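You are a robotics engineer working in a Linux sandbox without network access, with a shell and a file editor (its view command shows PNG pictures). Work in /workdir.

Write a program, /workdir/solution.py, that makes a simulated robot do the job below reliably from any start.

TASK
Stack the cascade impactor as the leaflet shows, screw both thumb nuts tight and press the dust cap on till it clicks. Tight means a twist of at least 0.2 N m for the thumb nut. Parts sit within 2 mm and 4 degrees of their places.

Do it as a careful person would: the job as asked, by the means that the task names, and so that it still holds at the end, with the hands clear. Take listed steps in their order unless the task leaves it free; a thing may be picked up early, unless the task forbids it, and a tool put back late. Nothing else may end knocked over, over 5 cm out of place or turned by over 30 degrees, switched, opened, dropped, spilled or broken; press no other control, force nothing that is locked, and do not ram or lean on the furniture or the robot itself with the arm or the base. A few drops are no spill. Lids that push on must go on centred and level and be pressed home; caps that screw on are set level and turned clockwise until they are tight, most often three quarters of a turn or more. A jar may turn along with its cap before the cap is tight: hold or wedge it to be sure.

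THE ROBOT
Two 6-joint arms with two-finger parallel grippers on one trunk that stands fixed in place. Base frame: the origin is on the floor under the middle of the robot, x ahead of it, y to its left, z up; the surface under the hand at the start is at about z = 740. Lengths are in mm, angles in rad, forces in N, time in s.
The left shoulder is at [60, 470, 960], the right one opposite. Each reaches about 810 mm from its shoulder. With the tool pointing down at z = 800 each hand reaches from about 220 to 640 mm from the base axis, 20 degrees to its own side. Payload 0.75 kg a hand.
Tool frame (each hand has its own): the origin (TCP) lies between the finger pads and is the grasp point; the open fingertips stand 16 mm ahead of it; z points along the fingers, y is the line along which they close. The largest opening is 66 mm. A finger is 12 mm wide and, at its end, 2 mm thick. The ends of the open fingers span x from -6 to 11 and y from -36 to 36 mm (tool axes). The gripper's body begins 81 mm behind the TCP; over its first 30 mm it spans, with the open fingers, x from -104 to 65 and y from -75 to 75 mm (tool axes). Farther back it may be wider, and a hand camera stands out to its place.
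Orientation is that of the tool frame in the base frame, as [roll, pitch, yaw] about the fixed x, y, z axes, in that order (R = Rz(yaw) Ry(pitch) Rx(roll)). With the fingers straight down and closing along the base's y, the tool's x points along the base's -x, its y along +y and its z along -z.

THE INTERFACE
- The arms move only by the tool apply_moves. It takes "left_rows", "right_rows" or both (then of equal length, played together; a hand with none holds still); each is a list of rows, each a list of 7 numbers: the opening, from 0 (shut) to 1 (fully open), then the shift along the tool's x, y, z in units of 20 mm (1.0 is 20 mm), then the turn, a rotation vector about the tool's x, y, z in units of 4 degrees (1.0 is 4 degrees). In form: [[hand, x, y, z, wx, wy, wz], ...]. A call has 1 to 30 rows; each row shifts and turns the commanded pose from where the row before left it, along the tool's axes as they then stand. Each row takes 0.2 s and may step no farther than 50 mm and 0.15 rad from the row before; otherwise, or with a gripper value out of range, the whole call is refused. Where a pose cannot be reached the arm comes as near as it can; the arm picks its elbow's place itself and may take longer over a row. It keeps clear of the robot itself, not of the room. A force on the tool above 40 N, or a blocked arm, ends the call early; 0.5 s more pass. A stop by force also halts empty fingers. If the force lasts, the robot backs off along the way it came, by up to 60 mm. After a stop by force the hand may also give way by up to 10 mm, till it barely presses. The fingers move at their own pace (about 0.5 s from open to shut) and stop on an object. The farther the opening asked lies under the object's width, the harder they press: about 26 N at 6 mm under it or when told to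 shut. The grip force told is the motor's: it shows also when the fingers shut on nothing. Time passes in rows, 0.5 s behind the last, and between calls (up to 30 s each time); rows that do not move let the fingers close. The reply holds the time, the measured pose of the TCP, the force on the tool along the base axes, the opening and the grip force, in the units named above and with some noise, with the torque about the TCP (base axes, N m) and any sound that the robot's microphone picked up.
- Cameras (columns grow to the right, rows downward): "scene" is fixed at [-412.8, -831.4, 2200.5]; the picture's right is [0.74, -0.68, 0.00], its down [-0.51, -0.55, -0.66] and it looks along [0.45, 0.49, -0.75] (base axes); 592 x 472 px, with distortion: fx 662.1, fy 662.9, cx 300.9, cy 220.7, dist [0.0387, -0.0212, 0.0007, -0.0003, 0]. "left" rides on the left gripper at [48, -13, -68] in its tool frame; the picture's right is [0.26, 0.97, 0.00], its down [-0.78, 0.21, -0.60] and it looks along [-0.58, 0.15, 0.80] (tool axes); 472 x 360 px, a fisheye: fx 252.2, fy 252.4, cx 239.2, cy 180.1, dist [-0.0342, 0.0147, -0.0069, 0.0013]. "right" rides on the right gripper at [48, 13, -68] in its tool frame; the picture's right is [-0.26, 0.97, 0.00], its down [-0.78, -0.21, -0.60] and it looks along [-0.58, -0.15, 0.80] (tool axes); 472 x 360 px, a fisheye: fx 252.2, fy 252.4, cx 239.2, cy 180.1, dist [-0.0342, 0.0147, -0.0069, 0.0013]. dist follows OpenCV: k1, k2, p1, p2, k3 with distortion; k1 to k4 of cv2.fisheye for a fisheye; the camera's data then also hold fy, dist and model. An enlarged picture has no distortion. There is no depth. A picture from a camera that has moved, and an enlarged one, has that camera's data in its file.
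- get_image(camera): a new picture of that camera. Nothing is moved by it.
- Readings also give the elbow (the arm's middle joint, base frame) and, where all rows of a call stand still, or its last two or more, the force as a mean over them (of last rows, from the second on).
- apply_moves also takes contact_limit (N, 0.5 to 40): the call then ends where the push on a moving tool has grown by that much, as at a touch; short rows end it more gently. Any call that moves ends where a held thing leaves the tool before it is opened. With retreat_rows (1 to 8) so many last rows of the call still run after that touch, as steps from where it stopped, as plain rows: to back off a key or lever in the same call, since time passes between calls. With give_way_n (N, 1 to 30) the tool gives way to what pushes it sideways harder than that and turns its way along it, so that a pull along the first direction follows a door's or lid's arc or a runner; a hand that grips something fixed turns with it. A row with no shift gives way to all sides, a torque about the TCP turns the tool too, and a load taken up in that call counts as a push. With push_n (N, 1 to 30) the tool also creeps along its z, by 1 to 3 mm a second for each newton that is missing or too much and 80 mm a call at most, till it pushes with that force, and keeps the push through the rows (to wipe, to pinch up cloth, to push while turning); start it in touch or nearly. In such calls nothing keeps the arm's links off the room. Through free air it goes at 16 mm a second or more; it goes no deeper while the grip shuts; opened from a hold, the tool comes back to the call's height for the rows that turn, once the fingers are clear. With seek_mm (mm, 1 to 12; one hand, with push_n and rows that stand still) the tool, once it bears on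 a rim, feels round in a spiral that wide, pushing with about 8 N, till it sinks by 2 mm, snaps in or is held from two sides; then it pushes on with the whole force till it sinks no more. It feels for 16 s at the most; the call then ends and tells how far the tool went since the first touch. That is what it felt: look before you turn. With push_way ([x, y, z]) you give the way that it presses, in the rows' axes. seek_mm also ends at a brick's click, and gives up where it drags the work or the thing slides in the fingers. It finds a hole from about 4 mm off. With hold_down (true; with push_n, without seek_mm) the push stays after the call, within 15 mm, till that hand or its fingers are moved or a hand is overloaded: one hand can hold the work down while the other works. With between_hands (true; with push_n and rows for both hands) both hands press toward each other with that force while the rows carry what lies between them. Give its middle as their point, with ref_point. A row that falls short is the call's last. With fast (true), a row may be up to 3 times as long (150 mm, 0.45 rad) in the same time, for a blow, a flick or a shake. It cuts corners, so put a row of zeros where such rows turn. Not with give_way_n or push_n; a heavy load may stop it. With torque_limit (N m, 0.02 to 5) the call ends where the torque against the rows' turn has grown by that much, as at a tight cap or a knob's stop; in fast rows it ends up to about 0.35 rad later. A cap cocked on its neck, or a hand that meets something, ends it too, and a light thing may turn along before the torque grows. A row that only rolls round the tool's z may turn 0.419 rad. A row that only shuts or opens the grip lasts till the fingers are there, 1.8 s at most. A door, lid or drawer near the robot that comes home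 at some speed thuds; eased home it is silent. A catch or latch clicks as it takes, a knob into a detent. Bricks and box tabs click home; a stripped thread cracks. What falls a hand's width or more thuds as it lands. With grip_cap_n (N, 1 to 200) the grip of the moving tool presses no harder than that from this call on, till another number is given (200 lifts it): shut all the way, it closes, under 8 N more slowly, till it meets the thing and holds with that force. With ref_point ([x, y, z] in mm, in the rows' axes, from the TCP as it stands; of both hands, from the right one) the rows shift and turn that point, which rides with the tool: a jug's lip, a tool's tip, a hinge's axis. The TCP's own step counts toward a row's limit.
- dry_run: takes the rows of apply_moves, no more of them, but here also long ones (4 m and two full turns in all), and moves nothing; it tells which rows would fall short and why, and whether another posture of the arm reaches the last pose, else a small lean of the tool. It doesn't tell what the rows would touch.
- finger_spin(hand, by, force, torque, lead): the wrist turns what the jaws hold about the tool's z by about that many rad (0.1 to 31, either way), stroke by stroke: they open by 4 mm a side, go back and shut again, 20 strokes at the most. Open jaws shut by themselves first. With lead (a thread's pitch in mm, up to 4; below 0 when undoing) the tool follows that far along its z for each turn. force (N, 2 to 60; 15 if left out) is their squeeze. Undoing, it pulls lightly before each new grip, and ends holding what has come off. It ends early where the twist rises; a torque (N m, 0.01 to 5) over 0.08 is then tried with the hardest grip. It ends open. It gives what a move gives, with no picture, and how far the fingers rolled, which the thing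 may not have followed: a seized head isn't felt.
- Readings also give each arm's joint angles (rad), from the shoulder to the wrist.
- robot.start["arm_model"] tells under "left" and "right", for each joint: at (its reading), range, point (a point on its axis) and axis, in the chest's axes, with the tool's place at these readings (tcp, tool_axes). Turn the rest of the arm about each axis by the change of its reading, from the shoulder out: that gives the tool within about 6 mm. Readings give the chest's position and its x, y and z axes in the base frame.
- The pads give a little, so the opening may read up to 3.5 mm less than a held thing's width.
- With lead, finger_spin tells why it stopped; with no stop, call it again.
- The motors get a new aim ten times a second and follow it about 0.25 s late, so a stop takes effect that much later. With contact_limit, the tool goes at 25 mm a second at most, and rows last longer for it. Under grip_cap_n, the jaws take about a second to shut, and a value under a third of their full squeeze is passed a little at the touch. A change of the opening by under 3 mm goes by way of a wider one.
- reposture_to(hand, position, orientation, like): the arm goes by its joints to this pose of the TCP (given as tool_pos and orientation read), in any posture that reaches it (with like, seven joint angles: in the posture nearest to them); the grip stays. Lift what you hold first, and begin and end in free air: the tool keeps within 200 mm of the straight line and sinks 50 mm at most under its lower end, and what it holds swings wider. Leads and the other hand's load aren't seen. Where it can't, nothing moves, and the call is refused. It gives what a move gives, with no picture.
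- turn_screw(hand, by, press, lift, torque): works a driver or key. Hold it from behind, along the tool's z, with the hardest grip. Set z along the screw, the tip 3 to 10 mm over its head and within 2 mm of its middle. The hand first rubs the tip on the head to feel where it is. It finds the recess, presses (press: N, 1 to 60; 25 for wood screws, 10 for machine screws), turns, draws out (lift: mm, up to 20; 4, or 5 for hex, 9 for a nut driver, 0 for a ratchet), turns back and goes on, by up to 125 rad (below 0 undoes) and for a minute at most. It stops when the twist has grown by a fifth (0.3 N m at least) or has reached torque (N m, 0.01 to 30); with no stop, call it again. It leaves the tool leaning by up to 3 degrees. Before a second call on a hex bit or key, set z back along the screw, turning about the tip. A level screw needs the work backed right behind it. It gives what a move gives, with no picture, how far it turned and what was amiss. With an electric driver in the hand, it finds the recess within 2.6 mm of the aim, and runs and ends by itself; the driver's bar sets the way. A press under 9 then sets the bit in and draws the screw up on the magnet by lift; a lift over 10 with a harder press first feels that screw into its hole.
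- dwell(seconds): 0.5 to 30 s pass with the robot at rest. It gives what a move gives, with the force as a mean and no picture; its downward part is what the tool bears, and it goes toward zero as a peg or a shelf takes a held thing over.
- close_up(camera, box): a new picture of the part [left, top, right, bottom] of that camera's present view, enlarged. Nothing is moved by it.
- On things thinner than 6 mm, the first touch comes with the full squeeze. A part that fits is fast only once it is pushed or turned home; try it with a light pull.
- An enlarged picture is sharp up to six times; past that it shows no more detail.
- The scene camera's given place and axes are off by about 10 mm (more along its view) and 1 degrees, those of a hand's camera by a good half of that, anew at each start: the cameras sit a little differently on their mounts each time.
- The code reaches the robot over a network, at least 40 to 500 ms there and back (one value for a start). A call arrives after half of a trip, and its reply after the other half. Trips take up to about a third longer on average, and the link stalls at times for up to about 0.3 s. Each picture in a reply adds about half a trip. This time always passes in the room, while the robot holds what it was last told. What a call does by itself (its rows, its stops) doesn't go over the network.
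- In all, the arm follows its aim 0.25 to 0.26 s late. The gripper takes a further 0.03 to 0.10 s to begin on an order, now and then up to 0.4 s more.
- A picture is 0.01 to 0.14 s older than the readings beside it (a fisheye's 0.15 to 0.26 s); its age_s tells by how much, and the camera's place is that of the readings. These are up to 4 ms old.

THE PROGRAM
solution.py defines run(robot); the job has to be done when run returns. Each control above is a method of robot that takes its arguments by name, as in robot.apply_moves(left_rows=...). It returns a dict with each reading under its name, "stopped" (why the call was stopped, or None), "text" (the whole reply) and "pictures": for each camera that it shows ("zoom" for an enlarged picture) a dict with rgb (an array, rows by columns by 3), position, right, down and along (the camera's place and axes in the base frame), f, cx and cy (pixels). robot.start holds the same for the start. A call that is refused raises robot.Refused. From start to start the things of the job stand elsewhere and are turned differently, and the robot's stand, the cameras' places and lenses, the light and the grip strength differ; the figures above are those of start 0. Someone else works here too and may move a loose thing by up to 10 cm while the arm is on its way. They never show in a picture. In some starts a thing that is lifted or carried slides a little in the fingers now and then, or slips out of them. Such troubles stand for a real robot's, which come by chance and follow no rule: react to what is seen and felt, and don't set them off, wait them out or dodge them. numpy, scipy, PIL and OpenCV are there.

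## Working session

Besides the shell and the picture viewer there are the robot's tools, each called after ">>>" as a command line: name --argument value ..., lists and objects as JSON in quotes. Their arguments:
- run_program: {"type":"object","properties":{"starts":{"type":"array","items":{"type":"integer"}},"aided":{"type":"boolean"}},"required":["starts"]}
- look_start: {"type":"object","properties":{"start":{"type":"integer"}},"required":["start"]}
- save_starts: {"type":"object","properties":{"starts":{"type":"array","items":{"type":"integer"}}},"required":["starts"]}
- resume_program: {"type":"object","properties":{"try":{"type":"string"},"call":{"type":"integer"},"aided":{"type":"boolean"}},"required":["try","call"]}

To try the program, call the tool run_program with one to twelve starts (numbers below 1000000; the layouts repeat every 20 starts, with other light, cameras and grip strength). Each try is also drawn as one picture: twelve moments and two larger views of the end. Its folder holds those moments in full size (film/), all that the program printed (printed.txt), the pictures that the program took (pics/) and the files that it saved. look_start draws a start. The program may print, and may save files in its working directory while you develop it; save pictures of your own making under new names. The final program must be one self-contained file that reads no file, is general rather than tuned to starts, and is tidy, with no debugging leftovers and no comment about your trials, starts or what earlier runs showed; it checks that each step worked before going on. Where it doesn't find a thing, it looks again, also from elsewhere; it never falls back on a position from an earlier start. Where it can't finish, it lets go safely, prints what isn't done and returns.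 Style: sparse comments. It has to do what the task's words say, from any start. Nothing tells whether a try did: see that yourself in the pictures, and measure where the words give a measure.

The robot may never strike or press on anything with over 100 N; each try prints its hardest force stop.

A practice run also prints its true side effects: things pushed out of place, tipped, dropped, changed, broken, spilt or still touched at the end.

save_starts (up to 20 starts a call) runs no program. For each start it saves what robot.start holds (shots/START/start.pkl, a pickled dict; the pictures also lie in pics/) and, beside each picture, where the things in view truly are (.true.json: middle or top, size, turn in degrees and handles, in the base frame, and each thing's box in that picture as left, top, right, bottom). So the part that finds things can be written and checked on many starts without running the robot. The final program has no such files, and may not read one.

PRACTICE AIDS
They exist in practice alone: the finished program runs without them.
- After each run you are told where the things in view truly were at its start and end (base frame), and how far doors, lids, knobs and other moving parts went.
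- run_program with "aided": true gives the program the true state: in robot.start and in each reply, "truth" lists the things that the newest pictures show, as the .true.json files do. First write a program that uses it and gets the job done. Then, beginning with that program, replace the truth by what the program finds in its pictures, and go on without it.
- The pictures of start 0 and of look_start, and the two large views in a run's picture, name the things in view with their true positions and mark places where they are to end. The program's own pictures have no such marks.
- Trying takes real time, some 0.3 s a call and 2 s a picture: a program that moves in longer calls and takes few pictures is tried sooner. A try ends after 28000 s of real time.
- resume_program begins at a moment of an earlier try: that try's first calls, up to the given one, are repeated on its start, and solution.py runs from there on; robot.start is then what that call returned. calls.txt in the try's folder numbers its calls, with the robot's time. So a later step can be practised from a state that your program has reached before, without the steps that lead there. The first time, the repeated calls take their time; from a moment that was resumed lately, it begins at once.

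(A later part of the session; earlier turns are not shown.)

View /workdir/runs/034_start111/film.png

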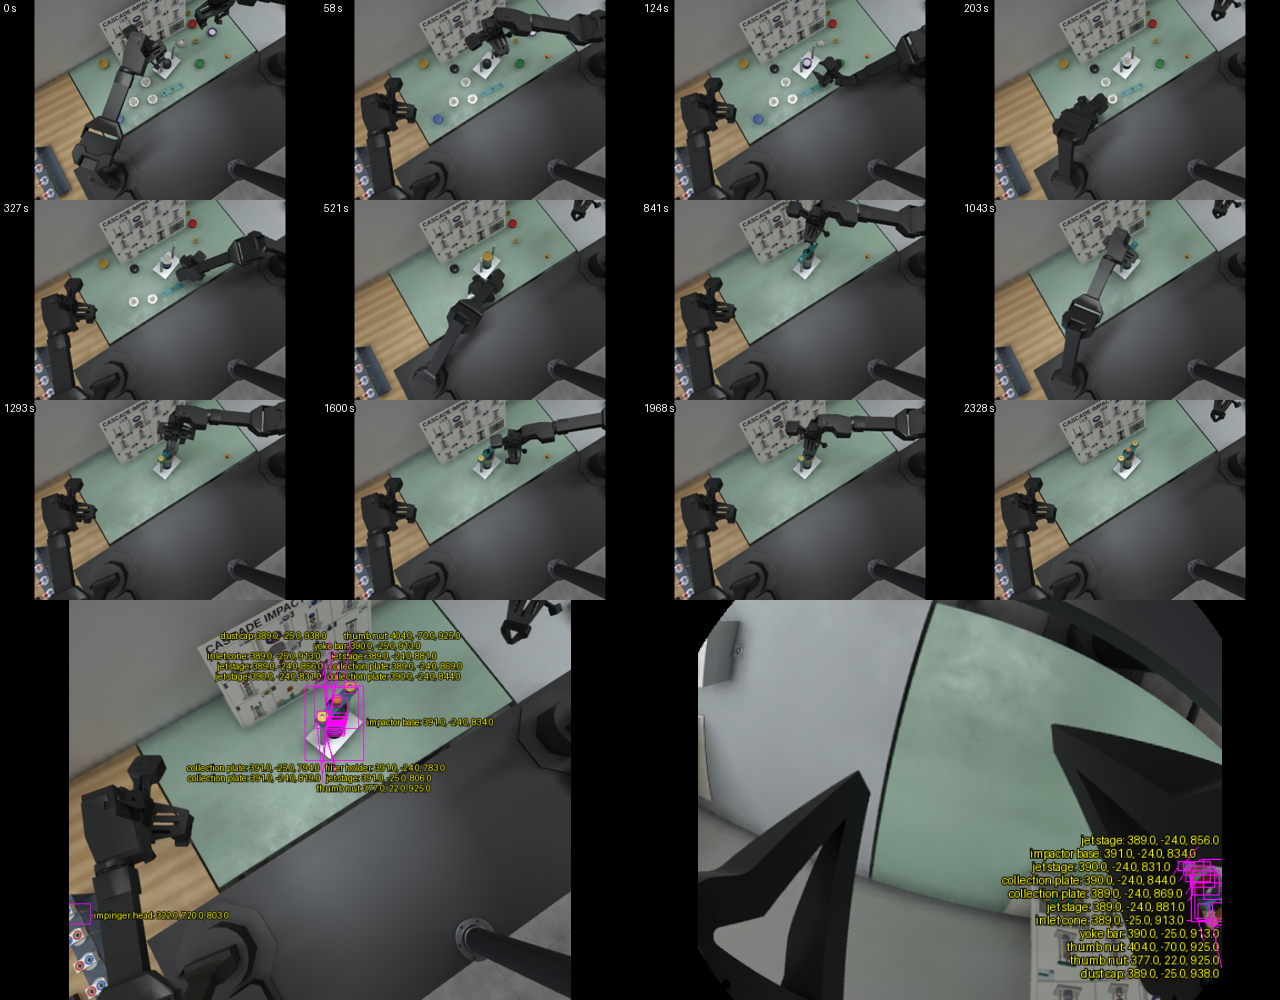

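```bash
cd /workdir && cat src/e_fit.py src/f_colour.py | sed -n 1,255p; sed -n 135,194p src/g_world.py
```

```text
from d_shapes import *
from collections import namedtuple

Fit = namedtuple('Fit', 'pose information slope match shown points')


def sample(image, uv):
    uv = np.asarray(uv, np.float32)
    flat = uv.reshape(-1, uv.shape[-2], 2)
    out = cv2.remap(image, flat[..., 0], flat[..., 1], cv2.INTER_LINEAR, borderMode=cv2.BORDER_REPLICATE)
    return out.reshape(uv.shape[:-1] + image.shape[2:])


def nudge(T, d):
    return frame(rot(d[3:]) @ T[:3, :3], T[:3, 3] + d[:3])


def difference(A, B):
    return np.r_[A[:3, 3] - B[:3, 3], rotvec(A[:3, :3] @ B[:3, :3].T)]


def spread(shift, turn):
    return np.diag(np.square(np.r_[np.broadcast_to(shift, 3), np.broadcast_to(turn, 3)]))


class EdgeView(View):
    """A picture prepared for laying models over its edges."""

    def __init__(self, pic):
        super().__init__(pic)
        self.smooth = cv2.GaussianBlur(self.rgb.astype(np.float32), (0, 0), 0.7)
        tone = np.log(self.smooth + 25)
        gx, gy = cv2.Sobel(tone, -1, 1, 0) / 8, cv2.Sobel(tone, -1, 0, 1) / 8
        power = (gx * gx + gy * gy).sum(-1)
        self.grain = np.dstack([(gx * gx - gy * gy).sum(-1), 2 * (gx * gy).sum(-1)]) / (power + 0.004)[..., None]
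        self.inside = np.zeros((self.h, self.w), np.uint8)
        self.inside[3:-3, 3:-3] = 1
        v, u = np.mgrid[:self.h, :self.w]
        self.inside[np.hypot(u - self.c[0], v - self.c[1]) > 0.98 * self.f[0]] = 0
        self.grain *= self.inside[..., None]
        self.blockers = []

    def shows(self, uv):
        k = np.round(uv).astype(int)
        return self.inside[np.clip(k[..., 1], 0, self.h - 1), np.clip(k[..., 0], 0, self.w - 1)] > 0

    def model_edges(self, solids, T):
        """The edge points of a model that this picture can show, and their share of all that face it."""
        eye = apply(inv(T), self.pose[:3, 3])
        E = np.vstack([s.edges(eye) for s in solids])
        E = E[unhidden(solids, E[:, :3], eye)]
        whole = max(E[:, 6].sum(), 1)
        P = apply(inv(self.pose) @ T, E[:, :3])
        E = E[self.shows(self.project(P)) & (P[:, 2] > 10)]
        for others, B in self.blockers:
            to_blocker = inv(self.pose @ B) @ T
            E = E[unhidden(others, apply(to_blocker, E[:, :3]), apply(to_blocker, eye))]
        return E, E[:, 6].sum() / whole

    def trace(self, E, T):
        """Pixels and unit normals of model edges."""
        M = inv(self.pose) @ T
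        uv = self.project(apply(M, E[:, :3]))
        along = self.project(apply(M, E[:, :3] + 0.2 * E[:, 3:6])) - uv
        return uv, unit(along[:, ::-1] * [1, -1])

    def overlays(self, solids, T, reach, scales=(1.0,)):
        """For each scale, how well the model meets the picture's edges at every shift of up to `reach` pixels."""
        E = self.model_edges(solids, T)[0]
        E = E[::len(E) // 150 + 1]
        uv, n = self.trace(E, T)
        origin = self.pixel(T[:3, 3])
        wanted = (np.c_[n[:, 0] ** 2 - n[:, 1] ** 2, 2 * n[:, 0] * n[:, 1]] * E[:, 6:]).astype(np.float32)
        pad = 2 * reach + 1
        grain = cv2.copyMakeBorder(self.grain, pad, pad, pad, pad, cv2.BORDER_CONSTANT)
        windows = np.lib.stride_tricks.sliding_window_view(grain, (pad, pad), (0, 1))
        for scale in scales:
            k = np.round(origin + (uv - origin) * scale).astype(int) + pad - reach
            k = np.clip(k, 0, [self.w + pad, self.h + pad])
            yield np.einsum('ncvu,nc->vu', windows[k[:, 1], k[:, 0]], wanted) / float(E[:, 6].sum() + 5)

    def search(self, solids, T, reach, scales=(1.0,)):
        """Slides the model over the picture; gives the best score and the pose moved there."""
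        scores = np.array(list(self.overlays(solids, T, reach, scales)))
        k, v, u = np.unravel_index(scores.argmax(), scores.shape)
        far = np.linalg.norm(T[:3, 3] - self.pose[:3, 3]) / scales[k]
        sight = self.ray(self.pixel(T[:3, 3]) + [u - reach, v - reach])
        return scores.max(), frame(T[:3, :3], apply(self.pose, sight * far))

    def nearest_edges(self, uv, n, width):
        steps = np.arange(-int(5 * width) - 3, int(5 * width) + 4) * 0.5
        line = sample(self.smooth, uv[:, None] + steps[:, None] * n[:, None])
        rise = line[:, 2:] - line[:, :-2]
        level = line[:, 2:-2] + 25
        a, b, c = (np.linalg.norm(r / level, axis=-1) for r in (rise[:, :-2], rise[:, 1:-1], rise[:, 2:]))
        place = steps[2:-2] + 0.25 * (a - c) / np.minimum(a - 2 * b + c, -1e-6)
        strength = np.where((b >= a) & (b > c), b * b / (b * b + 0.004), 0)
        pick = np.arange(len(uv)), (strength * np.sqrt(b) * np.exp(-0.5 * (steps[2:-2] / width) ** 2)).argmax(1)
        offset = np.clip(place[pick], steps[0], steps[-1])
        g = unit(sample(self.grain, uv + offset[:, None] * n))
        aligned = g[:, 0] * (n[:, 0] ** 2 - n[:, 1] ** 2) + g[:, 1] * 2 * n[:, 0] * n[:, 1]
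        return offset, strength[pick] * np.clip(2 * aligned - 0.8, 0, 1)

    def fit(self, solids, T, slack, prior=None, widths=(2.5, 1.5, 1, 1)):
        """Refines a pose on the edges; slack is the covariance of the prior pose (base axes)."""
        prior = T if prior is None else prior
        pull = np.linalg.inv(slack)
        for k, width in enumerate(widths):
            if k % 2 == 0:
                E, shown = self.model_edges(solids, T)
            if len(E) < 15:
                return Fit(T, np.zeros((6, 6)), np.zeros(6), 0.0, 0.0, 0)
            uv, n = self.trace(E, T)
            offset, strength = self.nearest_edges(uv, n, width)
            arm = E[:, :3] @ T[:3, :3].T
            G = np.stack([((self.pixel(arm + T[:3, 3] + 0.1 * e) - uv) * n).sum(1) * 10 for e in np.eye(3)], 1)
            J = np.c_[G, np.cross(arm, G)]
            miss = offset
            for _ in range(4):
                w = E[:, 6] * strength / (1 + (miss / (0.6 * width)) ** 2) ** 2
                H = (J * w[:, None]).T @ J
                step = np.linalg.solve(H + pull, J.T @ (w * offset) + pull @ difference(prior, T))
                miss = offset - J @ step
            T = nudge(T, step)
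        met = E[:, 6] * np.minimum(2 * strength, 1) * np.exp(-0.5 * (miss / width) ** 2)
        return Fit(T, H, J.T @ (w * miss), met.sum() / E[:, 6].sum(), shown, len(E))


def search_jointly(views, solids, turns, point, span):
    """For each of these orientations, the place near a point that suits all pictures best; best first."""
    places = point + np.mgrid[-15:16, -15:16, -15:16].reshape(3, -1).T * span / 15
    shifts = [np.round(view.pixel(places) - view.pixel(point)).astype(int) for view in views]
    found = []
    for R in turns:
        total = 0
        for view, shift in zip(views, shifts):
            reach = int(np.abs(shift).max())
            scores = cv2.GaussianBlur(next(view.overlays(solids, frame(R, point), reach)), (0, 0), 0.7 + span / 20)
            total = total + scores[shift[:, 1] + reach, shift[:, 0] + reach]
        found.append((total.max(), frame(R, places[total.argmax()])))
    return [T for _, T in sorted(found, key=lambda f: -f[0])]


def fit_jointly(views, solids, T):
    """Refines a pose on several pictures at once; gives the mean match and the pose."""
    for width in (4, 3, 2, 1.5, 1.5, 1):
        fits = [view.fit(solids, T, spread(0.6 * width, 0.012 * width**2), widths=(width, width)) for view in views]
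        weights = [np.linalg.solve(np.eye(6) + f.information @ spread(0.5, 0.01), f.information) for f in fits]
        pull = sum(w @ difference(f.pose, T) for w, f in zip(weights, fits))
        T = nudge(T, np.linalg.solve(sum(weights) + 0.01 * np.eye(6), pull))
    return sum(f.match * f.shown for f in fits) / sum(f.shown + 0.05 for f in fits), T
from e_fit import *
from c_kin import *

TABLE = 740.0
LEAFLET_HALF_WIDTH, LEAFLET_HEIGHT, LEAFLET_LEAN = 210.0, 296.0, np.radians(15)
CELL = 2.0
GRID_X, GRID_Y = np.arange(150, 780, CELL), np.arange(-640, 640, CELL)
GRID = np.stack(np.meshgrid(GRID_X, GRID_Y, indexing='ij'), -1)
# Hue range (degrees) and saturation range in log colour ratios, balanced on the mat.
HUES = {'mat': (185, 255, 0.09, 0.25), 'green': (202, 240, 0.25, 9), 'teal': (160, 200, 0.2, 9),
        'blue': (100, 155, 0.25, 9), 'purple': (40, 90, 0.2, 9), 'red': (340, 380, 0.28, 9),
        'orange': (300, 335, 0.4, 9), 'yellow': (255, 300, 0.23, 9), 'beige': (272, 320, 0.09, 0.23)}


class Plan:
    """A picture laid flat on the table, with each cell sorted by colour."""

    def __init__(self, view, height=12.0):
        uv = view.pixel(np.dstack([GRID, np.full(GRID.shape[:2], TABLE + height)]))
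        eye = view.pose[:3, 3]
        self.seen = view.shows(uv) & (sample(view.uncovered, uv) > 0)
        self.seen &= np.linalg.norm(GRID - eye[:2], axis=-1) < 1.5 * (eye[2] - TABLE)
        tone = np.log(sample(view.smooth, uv) + 6)
        tint, light = tone[..., ::2] - tone[..., 1:2], tone.max(-1)
        mat_tint, mat_light = np.array([-0.17, -0.12]), 5.0
        for width in (0.11, 0.06, 0.04):
            like = self.seen & (np.linalg.norm(tint - mat_tint, axis=-1) < width)
            if like.sum() > 200:
                mat_tint, mat_light = np.median(tint[like], 0), np.median(light[like])
        tint = tint - mat_tint - [0.125, 0.105]
        hue, vivid = np.degrees(np.arctan2(tint[..., 1], tint[..., 0])), np.linalg.norm(tint, axis=-1)
        self.colour = {name: self.seen & ((hue - a) % 360 < b - a) & (vivid > low) & (vivid <= high)
                       for name, (a, b, low, high) in HUES.items()}
        dark = light < mat_light - 0.7
        self.colour['black'] = self.seen & dark & (vivid < 0.2)
        self.colour['grey'] = self.seen & ~dark & (vivid < 0.09)

    def spots(self, zones):
        """Places where every zone (colours, inner and outer radius, share wanted) is met, best first."""
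        masks = [np.any([self.colour[c] for c in zone[0].split()], 0) for zone in zones]
        reach = int(zones[0][2] / CELL) * 2 + 1
        score = 1.0 * (cv2.blur(masks[0] * 1.0, (reach, reach)) > 0.1)
        for mask, (_, inner, outer, share) in zip(masks, zones):
            k = np.arange(60)
            radii = np.sqrt(np.linspace(inner**2, outer**2, len(k))) / CELL
            i, j = np.nonzero(score)
            probes = (np.clip(i[:, None] + np.round(radii * np.cos(2.4 * k)).astype(int), 0, len(GRID_X) - 1),
                      np.clip(j[:, None] + np.round(radii * np.sin(2.4 * k)).astype(int), 0, len(GRID_Y) - 1))
            seen = self.seen[probes].mean(1)
            found = mask[probes].mean(1) / (seen + 0.05)
            score[i, j] *= np.where((found > share) & (seen > 0.55), found, 0)
        score = cv2.GaussianBlur(score, (0, 0), 1.5)
        out = []
        while score.max() > 0.005 and len(out) < 6:
            out.append(GRID[np.unravel_index(score.argmax(), score.shape)])
            score[np.linalg.norm(GRID - out[-1], axis=-1) < 30] = 0
        return out

    def bars(self):
        """Middles and directions of long teal patches."""
        count, labels = cv2.connectedComponents(self.colour['teal'].astype(np.uint8))
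        out = []
        for k in np.flatnonzero(np.bincount(labels.ravel(), minlength=count) * CELL**2 > 1500):
            if k:
                middle, size, angle = cv2.minAreaRect(GRID[labels == k].astype(np.float32))
                if 105 < max(size) < 150 and min(size) < 45:
                    out.append((np.array(middle), np.radians(angle + 90 * (size[1] > size[0]))))
        return out


def bare_patches(plans, template, yaws):
    """Poses at which a template fits the parts of the mat that all pictures show hidden, best first."""
    mat = sum(p.colour['mat'] * 1.0 for p in plans) / np.clip(sum(p.seen * 1.0 for p in plans), 1, 3)
    mat = np.minimum(mat, 1).astype(np.float32)
    x, y = np.mgrid[-65:66, -145:146] * CELL
    kernels = [template(x * np.cos(yaw) + y * np.sin(yaw), y * np.cos(yaw) - x * np.sin(yaw)) for yaw in yaws]
    scores = np.array([cv2.filter2D(mat, -1, k.astype(np.float32), borderType=cv2.BORDER_CONSTANT) for k in kernels])
    while True:
        k, i, j = np.unravel_index(scores.argmax(), scores.shape)
        yield frame(rot_z(yaws[k]), (*GRID[i, j], TABLE))
        scores[:, np.linalg.norm(GRID - GRID[i, j], axis=-1) < 60] = -np.inf


def leaflet_template(x, y):
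    under = (x > 0) & (x < 80) & (np.abs(y) < LEAFLET_HALF_WIDTH)
    around = (x > -25) & (x < 80) & (np.abs(y) < LEAFLET_HALF_WIDTH + 70)
    return around - 2.0 * under


def slab_template(x, y):
    outside = beyond(np.abs(x) - SLAB.half[0], np.abs(y) - SLAB.half[1])
    return (outside < 14) - 1.7 * (outside < 0)


Kind = namedtuple('Kind', 'solids count zones radius height width tip_height')


def stage(colour):
    return Kind(SHAPES['stage'], 1, [(colour, 0, 14, 0.6), (colour, 16, 23, 0.6), ('mat', 34, 42, 0.35)], 25, 19, 50, 6.5)


KINDS = {
    'red stage': stage('red'), 'blue stage': stage('blue'), 'yellow stage': stage('yellow'),
    'filter holder': Kind(SHAPES['filter'], 1, [('purple', 19, 25, 0.5), ('mat', 34, 42, 0.35)], 25, 16, 50, 5.5),
        return self.tool(view.side, view.q) @ self.mount[view.side]

    def joints(self, side, T, near=None, margin=0.02):
        """The joint readings at which the tool truly has this pose."""
        e = self.x[self.arm_slot[side]]
        root, hand = self.ends(side, e)
        true = inverse(side, inv(root) @ nudge(T, -e[LEFT_OVER]) @ inv(hand), near)
        if true is None:
            return None
        q = true - self.bend(side, true - e[:6], e)
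        straight = np.arctan2(UPPER_ARM[0], UPPER_ARM[2])
        free = np.all(q > Q_LOW + margin) and np.all(q < Q_HIGH - margin)
        return q if free and min(q[2], true[2]) > straight + 0.1 + 2 * margin else None

    def enter(self, view):
        """Lets the left-over error fade with the way travelled since this arm's last picture."""
        side = view.side
        keep = np.exp(-np.linalg.norm(view.q - self.last_q.get(side, view.q + 9)) / 0.7)
        k = np.arange(len(self.x))[self.arm_slot[side]][LEFT_OVER]
        self.x[k] *= keep
        self.P[k] *= keep
        self.P[:, k] *= keep
        self.P[k, k] += (1.06 - keep**2) * ARM_ERRORS[LEFT_OVER] ** 2
        self.last_q[side] = view.q
        e = self.x[self.arm_slot[side]]
        T = self.tool(side, view.q)
        view.sway = np.stack([difference(self.tool(side, view.q, e + d), T) / d.sum()
                              for d in np.diag(ARM_ERRORS / 100)], 1)
        view.pose = T @ self.mount[side]

    def sensitivity(self, view, thing):
        """How the thing's seeming pose in this picture depends on the state."""
        lever = self.pose(thing)[:3, 3] - (view.pose @ inv(self.mount[view.side]))[:3, 3]
        A = np.zeros((6, len(self.x)))
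        A[:, self.arm_slot[view.side]] = -np.r_[view.sway[:3] + np.cross(view.sway[3:].T, lever).T, view.sway[3:]]
        A[[0, 1, 5], thing.slot] = np.eye(3)
        return A

    def block(self, view, thing, solids):
        """Tells the picture what may stand between its camera and these solids of a thing."""
        eye, goal = view.pose[:3, 3], self.pose(thing)[:3, 3]
        line = np.linspace(eye, goal, 15)
        rest = [s for s in thing.solids if s not in solids]
        view.blockers = view.carried + [(rest, inv(view.pose) @ self.pose(thing))] * bool(rest)
        for other in self.on_table():
            T = self.pose(other)
            low = line[line[:, 2] < TABLE + other.kind.height + 5]
            if other is not thing and np.linalg.norm(T[:2, 3] - eye[:2]) < np.linalg.norm((goal - eye)[:2]) + 30 and \
                    np.linalg.norm(low[:, :2] - T[:2, 3], axis=1).min() < other.kind.radius + thing.kind.radius:
                view.blockers.append((other.solids, inv(view.pose) @ T))

    def measure(self, view, thing, start=None, solids=None):
        """Fits a thing, or some of its solids, where it is expected or at `start`."""
        T, solids = self.pose(thing), solids or thing.solids
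        self.block(view, thing, solids)
        A = self.sensitivity(view, thing)
        slack = A @ self.P @ A.T + spread(0.4, 0.004) + ASKEW * thing.fallen
        far = np.linalg.norm(T[:3, 3] - view.pose[:3, 3])
        if start is None:
            doubt = np.sqrt(np.linalg.eigvalsh(slack[:3, :3])[-1])
```

```bash
cd /workdir && sed -n 195,328p src/g_world.py; sed -n 355,390p src/g_world.py; grep -n "#" solution.py | grep -v '^[0-9]*:# [A-Z][a-z ]*$' | cut -c1-170; grep -n -E "note\(|save\(|open\(|harness|pickle|truth" solution.py
```

```text
            start = T
            if doubt * view.f[0] / far > 0.8 and thing is not self.base:
                start = view.search(solids, T, int(np.clip(3 * doubt * view.f[0] / far, 3, 16)))[1]
        widths = (4, 3, 2, 1.5, 1, 1) if thing is self.base else (2.5, 1.5, 1, 1)
        return view.fit(solids, start, 2 * slack, T, widths)

    def absorb(self, view, thing, fit, floor=spread(0.15, 0.01)):
        """Takes a fit into the filter, unless it is poor or contradicts what is known."""
        if fit.match < 0.4 or (fit.points < 45 if thing is self.base else fit.shown < 0.5):
            return False
        A, floor = self.sensitivity(view, thing), floor + ASKEW * thing.fallen
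        sight = fit.pose[:3, 3] - view.pose[:3, 3]
        pixel_area = sight @ sight / view.f[0] ** 2
        floor[:3, :3] += pixel_area * (np.outer(sight, sight) * (0.35 / thing.kind.radius) ** 2 + 0.2**2 * np.eye(3))
        temper = np.linalg.inv(np.eye(6) + fit.information @ floor)
        H = temper @ fit.information
        b = H @ difference(fit.pose, self.pose(thing)) + temper @ fit.slope
        C = A @ self.P @ A.T
        S = np.linalg.inv(np.eye(6) + H @ C)
        if (S @ b) @ (C + floor) @ (S @ b) > 40:
            return False
        gain = self.P @ A.T @ S
        self.x += gain @ b
        self.P -= gain @ H @ A @ self.P
        self.P = (self.P + self.P.T) / 2
        view.pose = self.camera(view)
        return True

    def confirm(self, view, thing):
        fit = self.measure(view, thing)
        if thing is not self.base:
            return self.absorb(view, thing, fit)
        # The parts on the base have play, so each group of them is fitted by itself.
        seen = inv(view.pose) @ fit.pose
        return any([self.absorb(view, thing, self.measure(view, thing, view.pose @ seen, solids), floor)
                    for solids, floor in ((self.rings, PLAY), (self.yoke, PLAY), (self.rigid, RIGID)) if solids])

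    def candidates(self, view, plan, thing, slabs=()):
        """Fits of such a thing wherever the picture shows one standing on the table, best first."""
        view.blockers, is_base, fits = view.carried, thing is self.base, []
        if is_base:
            guesses = [[T @ frame(rot_z(turn)) for turn in (-0.04, 0, 0.04)] for T in slabs]
        elif thing.name == 'yoke bar':
            guesses = [[frame(rot_z(yaw), (*p, TABLE))] for p, yaw in plan.bars()]
        else:
            guesses = [[frame(None, (*p, TABLE))] for p in plan.spots(thing.kind.zones)]
        for group in guesses:
            outline = thing.solids[:2]
            reach = int(8 * view.f[0] / np.linalg.norm(group[0][:3, 3] - view.pose[:3, 3]))
            T = max((view.search(outline, T, reach, (0.96, 1.0, 1.04)) for T in group), key=lambda found: found[0])[1]
            fit = view.fit(outline, T, spread(8.0, (0.02, 0.02, 0.1)))
            if is_base:
                fit = view.fit(thing.solids, fit.pose, spread(8.0, (0.02, 0.02, 0.1)), widths=(4, 3, 2, 1.5, 1, 1))
            if fit.match > 0.42 and fit.shown > 0.6:
                fits.append(fit)
        return sorted(fits, key=lambda fit: -fit.match)

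    def anchor(self, view):
        """Ties a picture to the parts that are alone in their colour."""
        self.enter(view)
        plan, to_camera = Plan(view), inv(view.pose)
        found = [(thing, self.candidates(view, plan, thing)) for thing in self.things if thing.name in LANDMARKS]
        for thing, fits in sorted((f for f in found if f[1]), key=lambda f: -f[1][0].match):
            T = view.pose @ to_camera @ fits[0].pose
            was_known = thing.known
            if not was_known:
                self.put(thing, T, 30.0)
            thing.known = self.absorb(view, thing, self.measure(view, thing, T)) or was_known

    def locate(self, views, things):
        """Puts each thing where most of these pictures show one of its kind that is not yet accounted for."""
        for view in views:
            view.pose = self.camera(view)
        plans = self.plans = [Plan(view) for view in views]
        sightings = {}
        yaws = self.x[self.base.slot][2] + np.radians(np.arange(-90, 90, 3))
        slabs = list(itertools.islice(bare_patches(plans, slab_template, yaws), 3))
        for thing in things:
            thing.known = False
        for thing in things:
            if thing.name not in sightings:
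                sightings[thing.name] = [grounded(fit, view) for view, plan in zip(views, plans)
                                         for fit in self.candidates(view, plan, thing, slabs)]
            fits = [f for f in sightings[thing.name] if self.room(thing, f.pose[:3, 3] + 7 * UP) > 5]
            groups = [[g for g in fits if np.linalg.norm(g.pose[:2, 3] - f.pose[:2, 3]) < 12] for f in fits]
            if groups:
                best = max(groups, key=lambda group: sum(f.match**3 for f in group))
                self.put(thing, max(best, key=lambda f: f.match**6 * f.information[0, 0]).pose, 5.0)

    def traces(self, thing):
        """Points where a fallen part may be: where it was located, and where the last tour showed its colours."""
        colours = ' '.join(zone[0] for zone in thing.kind.zones if zone[0] != 'mat').split()
        votes = sum(p.colour[c] * 1.0 for p in self.plans for c in colours) / sum(p.seen + 0.2 for p in self.plans)
        size = thing.kind.radius / CELL
        score = cv2.GaussianBlur(votes**2, (0, 0), 0.6 * size) - 1.5 * cv2.GaussianBlur(votes**2, (0, 0), 1.6 * size)
        points = [self.pose(thing)[:3, 3] + 15 * UP] * bool(thing.known)
        for _ in range(12):
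            peak = np.r_[GRID[np.unravel_index(score.argmax(), score.shape)], TABLE + 15]
            score[np.linalg.norm(GRID - peak[:2], axis=-1) < thing.kind.radius + 10] = -np.inf
            others = [self.pose(t)[:3, 3] for t in self.on_table()]
            points += [peak] * all(np.linalg.norm((peak - other)[:2]) > 12 for other in others)
        return points[:3]

    def examine(self, views, thing, point):
        """Finds from close pictures how a part lies near a point; tells whether it is there."""
        thing.lay(0.0)
        self.put(thing, frame(None, point), 5.0)
        solids = [Placed(thing.solids, frame(None, -thing.waist))]
        for view in views:
            view.pose = self.camera(view)
            self.block(view, thing, thing.solids)
        point = search_jointly(views, solids, thing.turns(), point, 22)[0][:3, 3]
        fits = [fit_jointly(views, solids, T) for T in search_jointly(views, solids, thing.turns(), point, 11)[:16]]
        match, T = max(fits, key=lambda fit: fit[0])
        note('examine', thing.name, T[:3, 3], [(round(np.degrees(np.arccos(min(P[2, 2], 1)))), round(np.degrees(np.arctan2(P[1, 2], P[0, 2]))), round(float(m), 2)) for m, P in sorted(fits, key=lambda f: -f[0])])  # dev
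        thing.known = match > 0.5 and self.room(thing, apply(T, solids[0].fixed)).max() > 4
        if thing.known:
            ahead = unit((T[:3, 0] * np.copysign(1, -T[2, 0]) if thing.name == 'yoke bar' else T[:3, 2]) * [1, 1, 0])
            tip, floor = np.arctan2(ahead @ T[:3, 2], T[2, 2]), apply(T, solids[0].fixed)[:, 2].min() - TABLE
            level = np.sin(tip) < 0.04 + 1.5 / thing.kind.radius
            thing.lay(np.pi * (tip > 1) if level else tip, floor * (floor > 4))
            self.put(thing, frame(rot_z(np.arctan2(ahead[1], ahead[0])), T[:3, 3]), 2.0)
            thing.doubtful = False
        return thing.known

    def survey(self, views):
        for view in views:
            self.anchor(view)
        self.locate(views, self.things)
        self.leaflet = next(bare_patches(self.plans, leaflet_template, np.radians(np.arange(-10, 11, 2))))
        self.loosen()
        for view in views:
            self.update(view)


    def find_mount(self, views):
        """Where the camera truly sits on the hand, from the open fingers: they stay dark in all these pictures."""
        nominal, fingers, slack = camera_mount(views[0].side), [Fingers(views[0].gap)], spread(5.0, 0.006)
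        brightest = np.max([view.rgb for view in views], (0, 3))
        level = cv2.threshold(brightest, 0, 255, cv2.THRESH_OTSU)[0]
        outline = EdgeView(dict(views[0].pic, rgb=np.dstack(3 * [np.clip(brightest, 0.6 * level, 1.3 * level)])))
        for view in (outline, *views):
            view.pose = nominal
        fits = []
        for scale in np.arange(0.8, 1.25, 0.04):
            T = outline.search(fingers, np.eye(4), 60, [scale])[1]
            T = outline.search(fingers, T, 12, np.linspace(0.96, 1.04, 5))[1]
            fits.append(outline.fit(fingers, T, slack, np.eye(4), (8, 6, 4, 3, 2, 1.5, 1, 1)))
        rough = max(fits, key=lambda f: f.match).pose
        fits = [view.fit([Fingers(view.gap)], rough, slack, np.eye(4), (1.5, 1, 1)) for view in views]
        best = max(f.match for f in fits)
        shift = np.median([difference(f.pose, np.eye(4)) for f in fits if f.match >= 0.9 * best], 0)
        self.mount[views[0].side] = inv(nudge(np.eye(4), shift)) @ nominal

    def mask_fingers(self, view):
        to_camera, gap = inv(self.mount[view.side]), view.gap
        view.blockers = view.carried = [([SolidFingers(gap)], to_camera)]
        covered = np.zeros((view.h, view.w), np.uint8)
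        for side in (-1, 1):
            rings = Fingers(gap).sections(side)
            rings = np.concatenate([rings, (rings + rings[:, [1, 3, 0, 2]]) / 2], 1)
            for pair in zip(rings, rings[1:]):
                uv = view.project(apply(to_camera, np.vstack(pair)))
                cv2.fillConvexPoly(covered, cv2.convexHull(np.clip(uv, -3000, 3000).astype(np.int32)), 1)
        view.uncovered = 1 - cv2.dilate(covered, np.ones((7, 7), np.uint8))
272:# Sections of a finger: distance from the tip, x from and to, y from and to (beyond half the gap).
507:# Hue range (degrees) and saturation range in log colour ratios, balanced on the mat.
617:# Per arm: joint offsets, sag under weight, the root's pose, the hand's pose, and what is left over nearby.
839:        # The parts on the base have play, so each group of them is fitted by itself.
1001:# Per joint, in mrad: a fixed part, and a part for each N m of weight that it bears.
1262:# In a tight place a hand may roll, or stand aside so that one finger sweeps the part toward the other.
1535:# Where each hand looks from: x, y outward, z, heading inward, lean.
1539:# A part's place on the base (along the rods' line, height) and how far above it the part first engages.
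1875:# How high a nut stands above its seat when it is set on, and when it is nearly home.
1877:# How far a ring may stay off the axis, from one round of straightening to the next.
1881:# Shifts of the tool (y outward) for a second view of a peg, best first.
2062:            # Aim a little toward where the nut first stood, or the loose base wanders with the strokes.
2146:            # Ease off before letting go, or the arm springs aside and brushes the ring.
```

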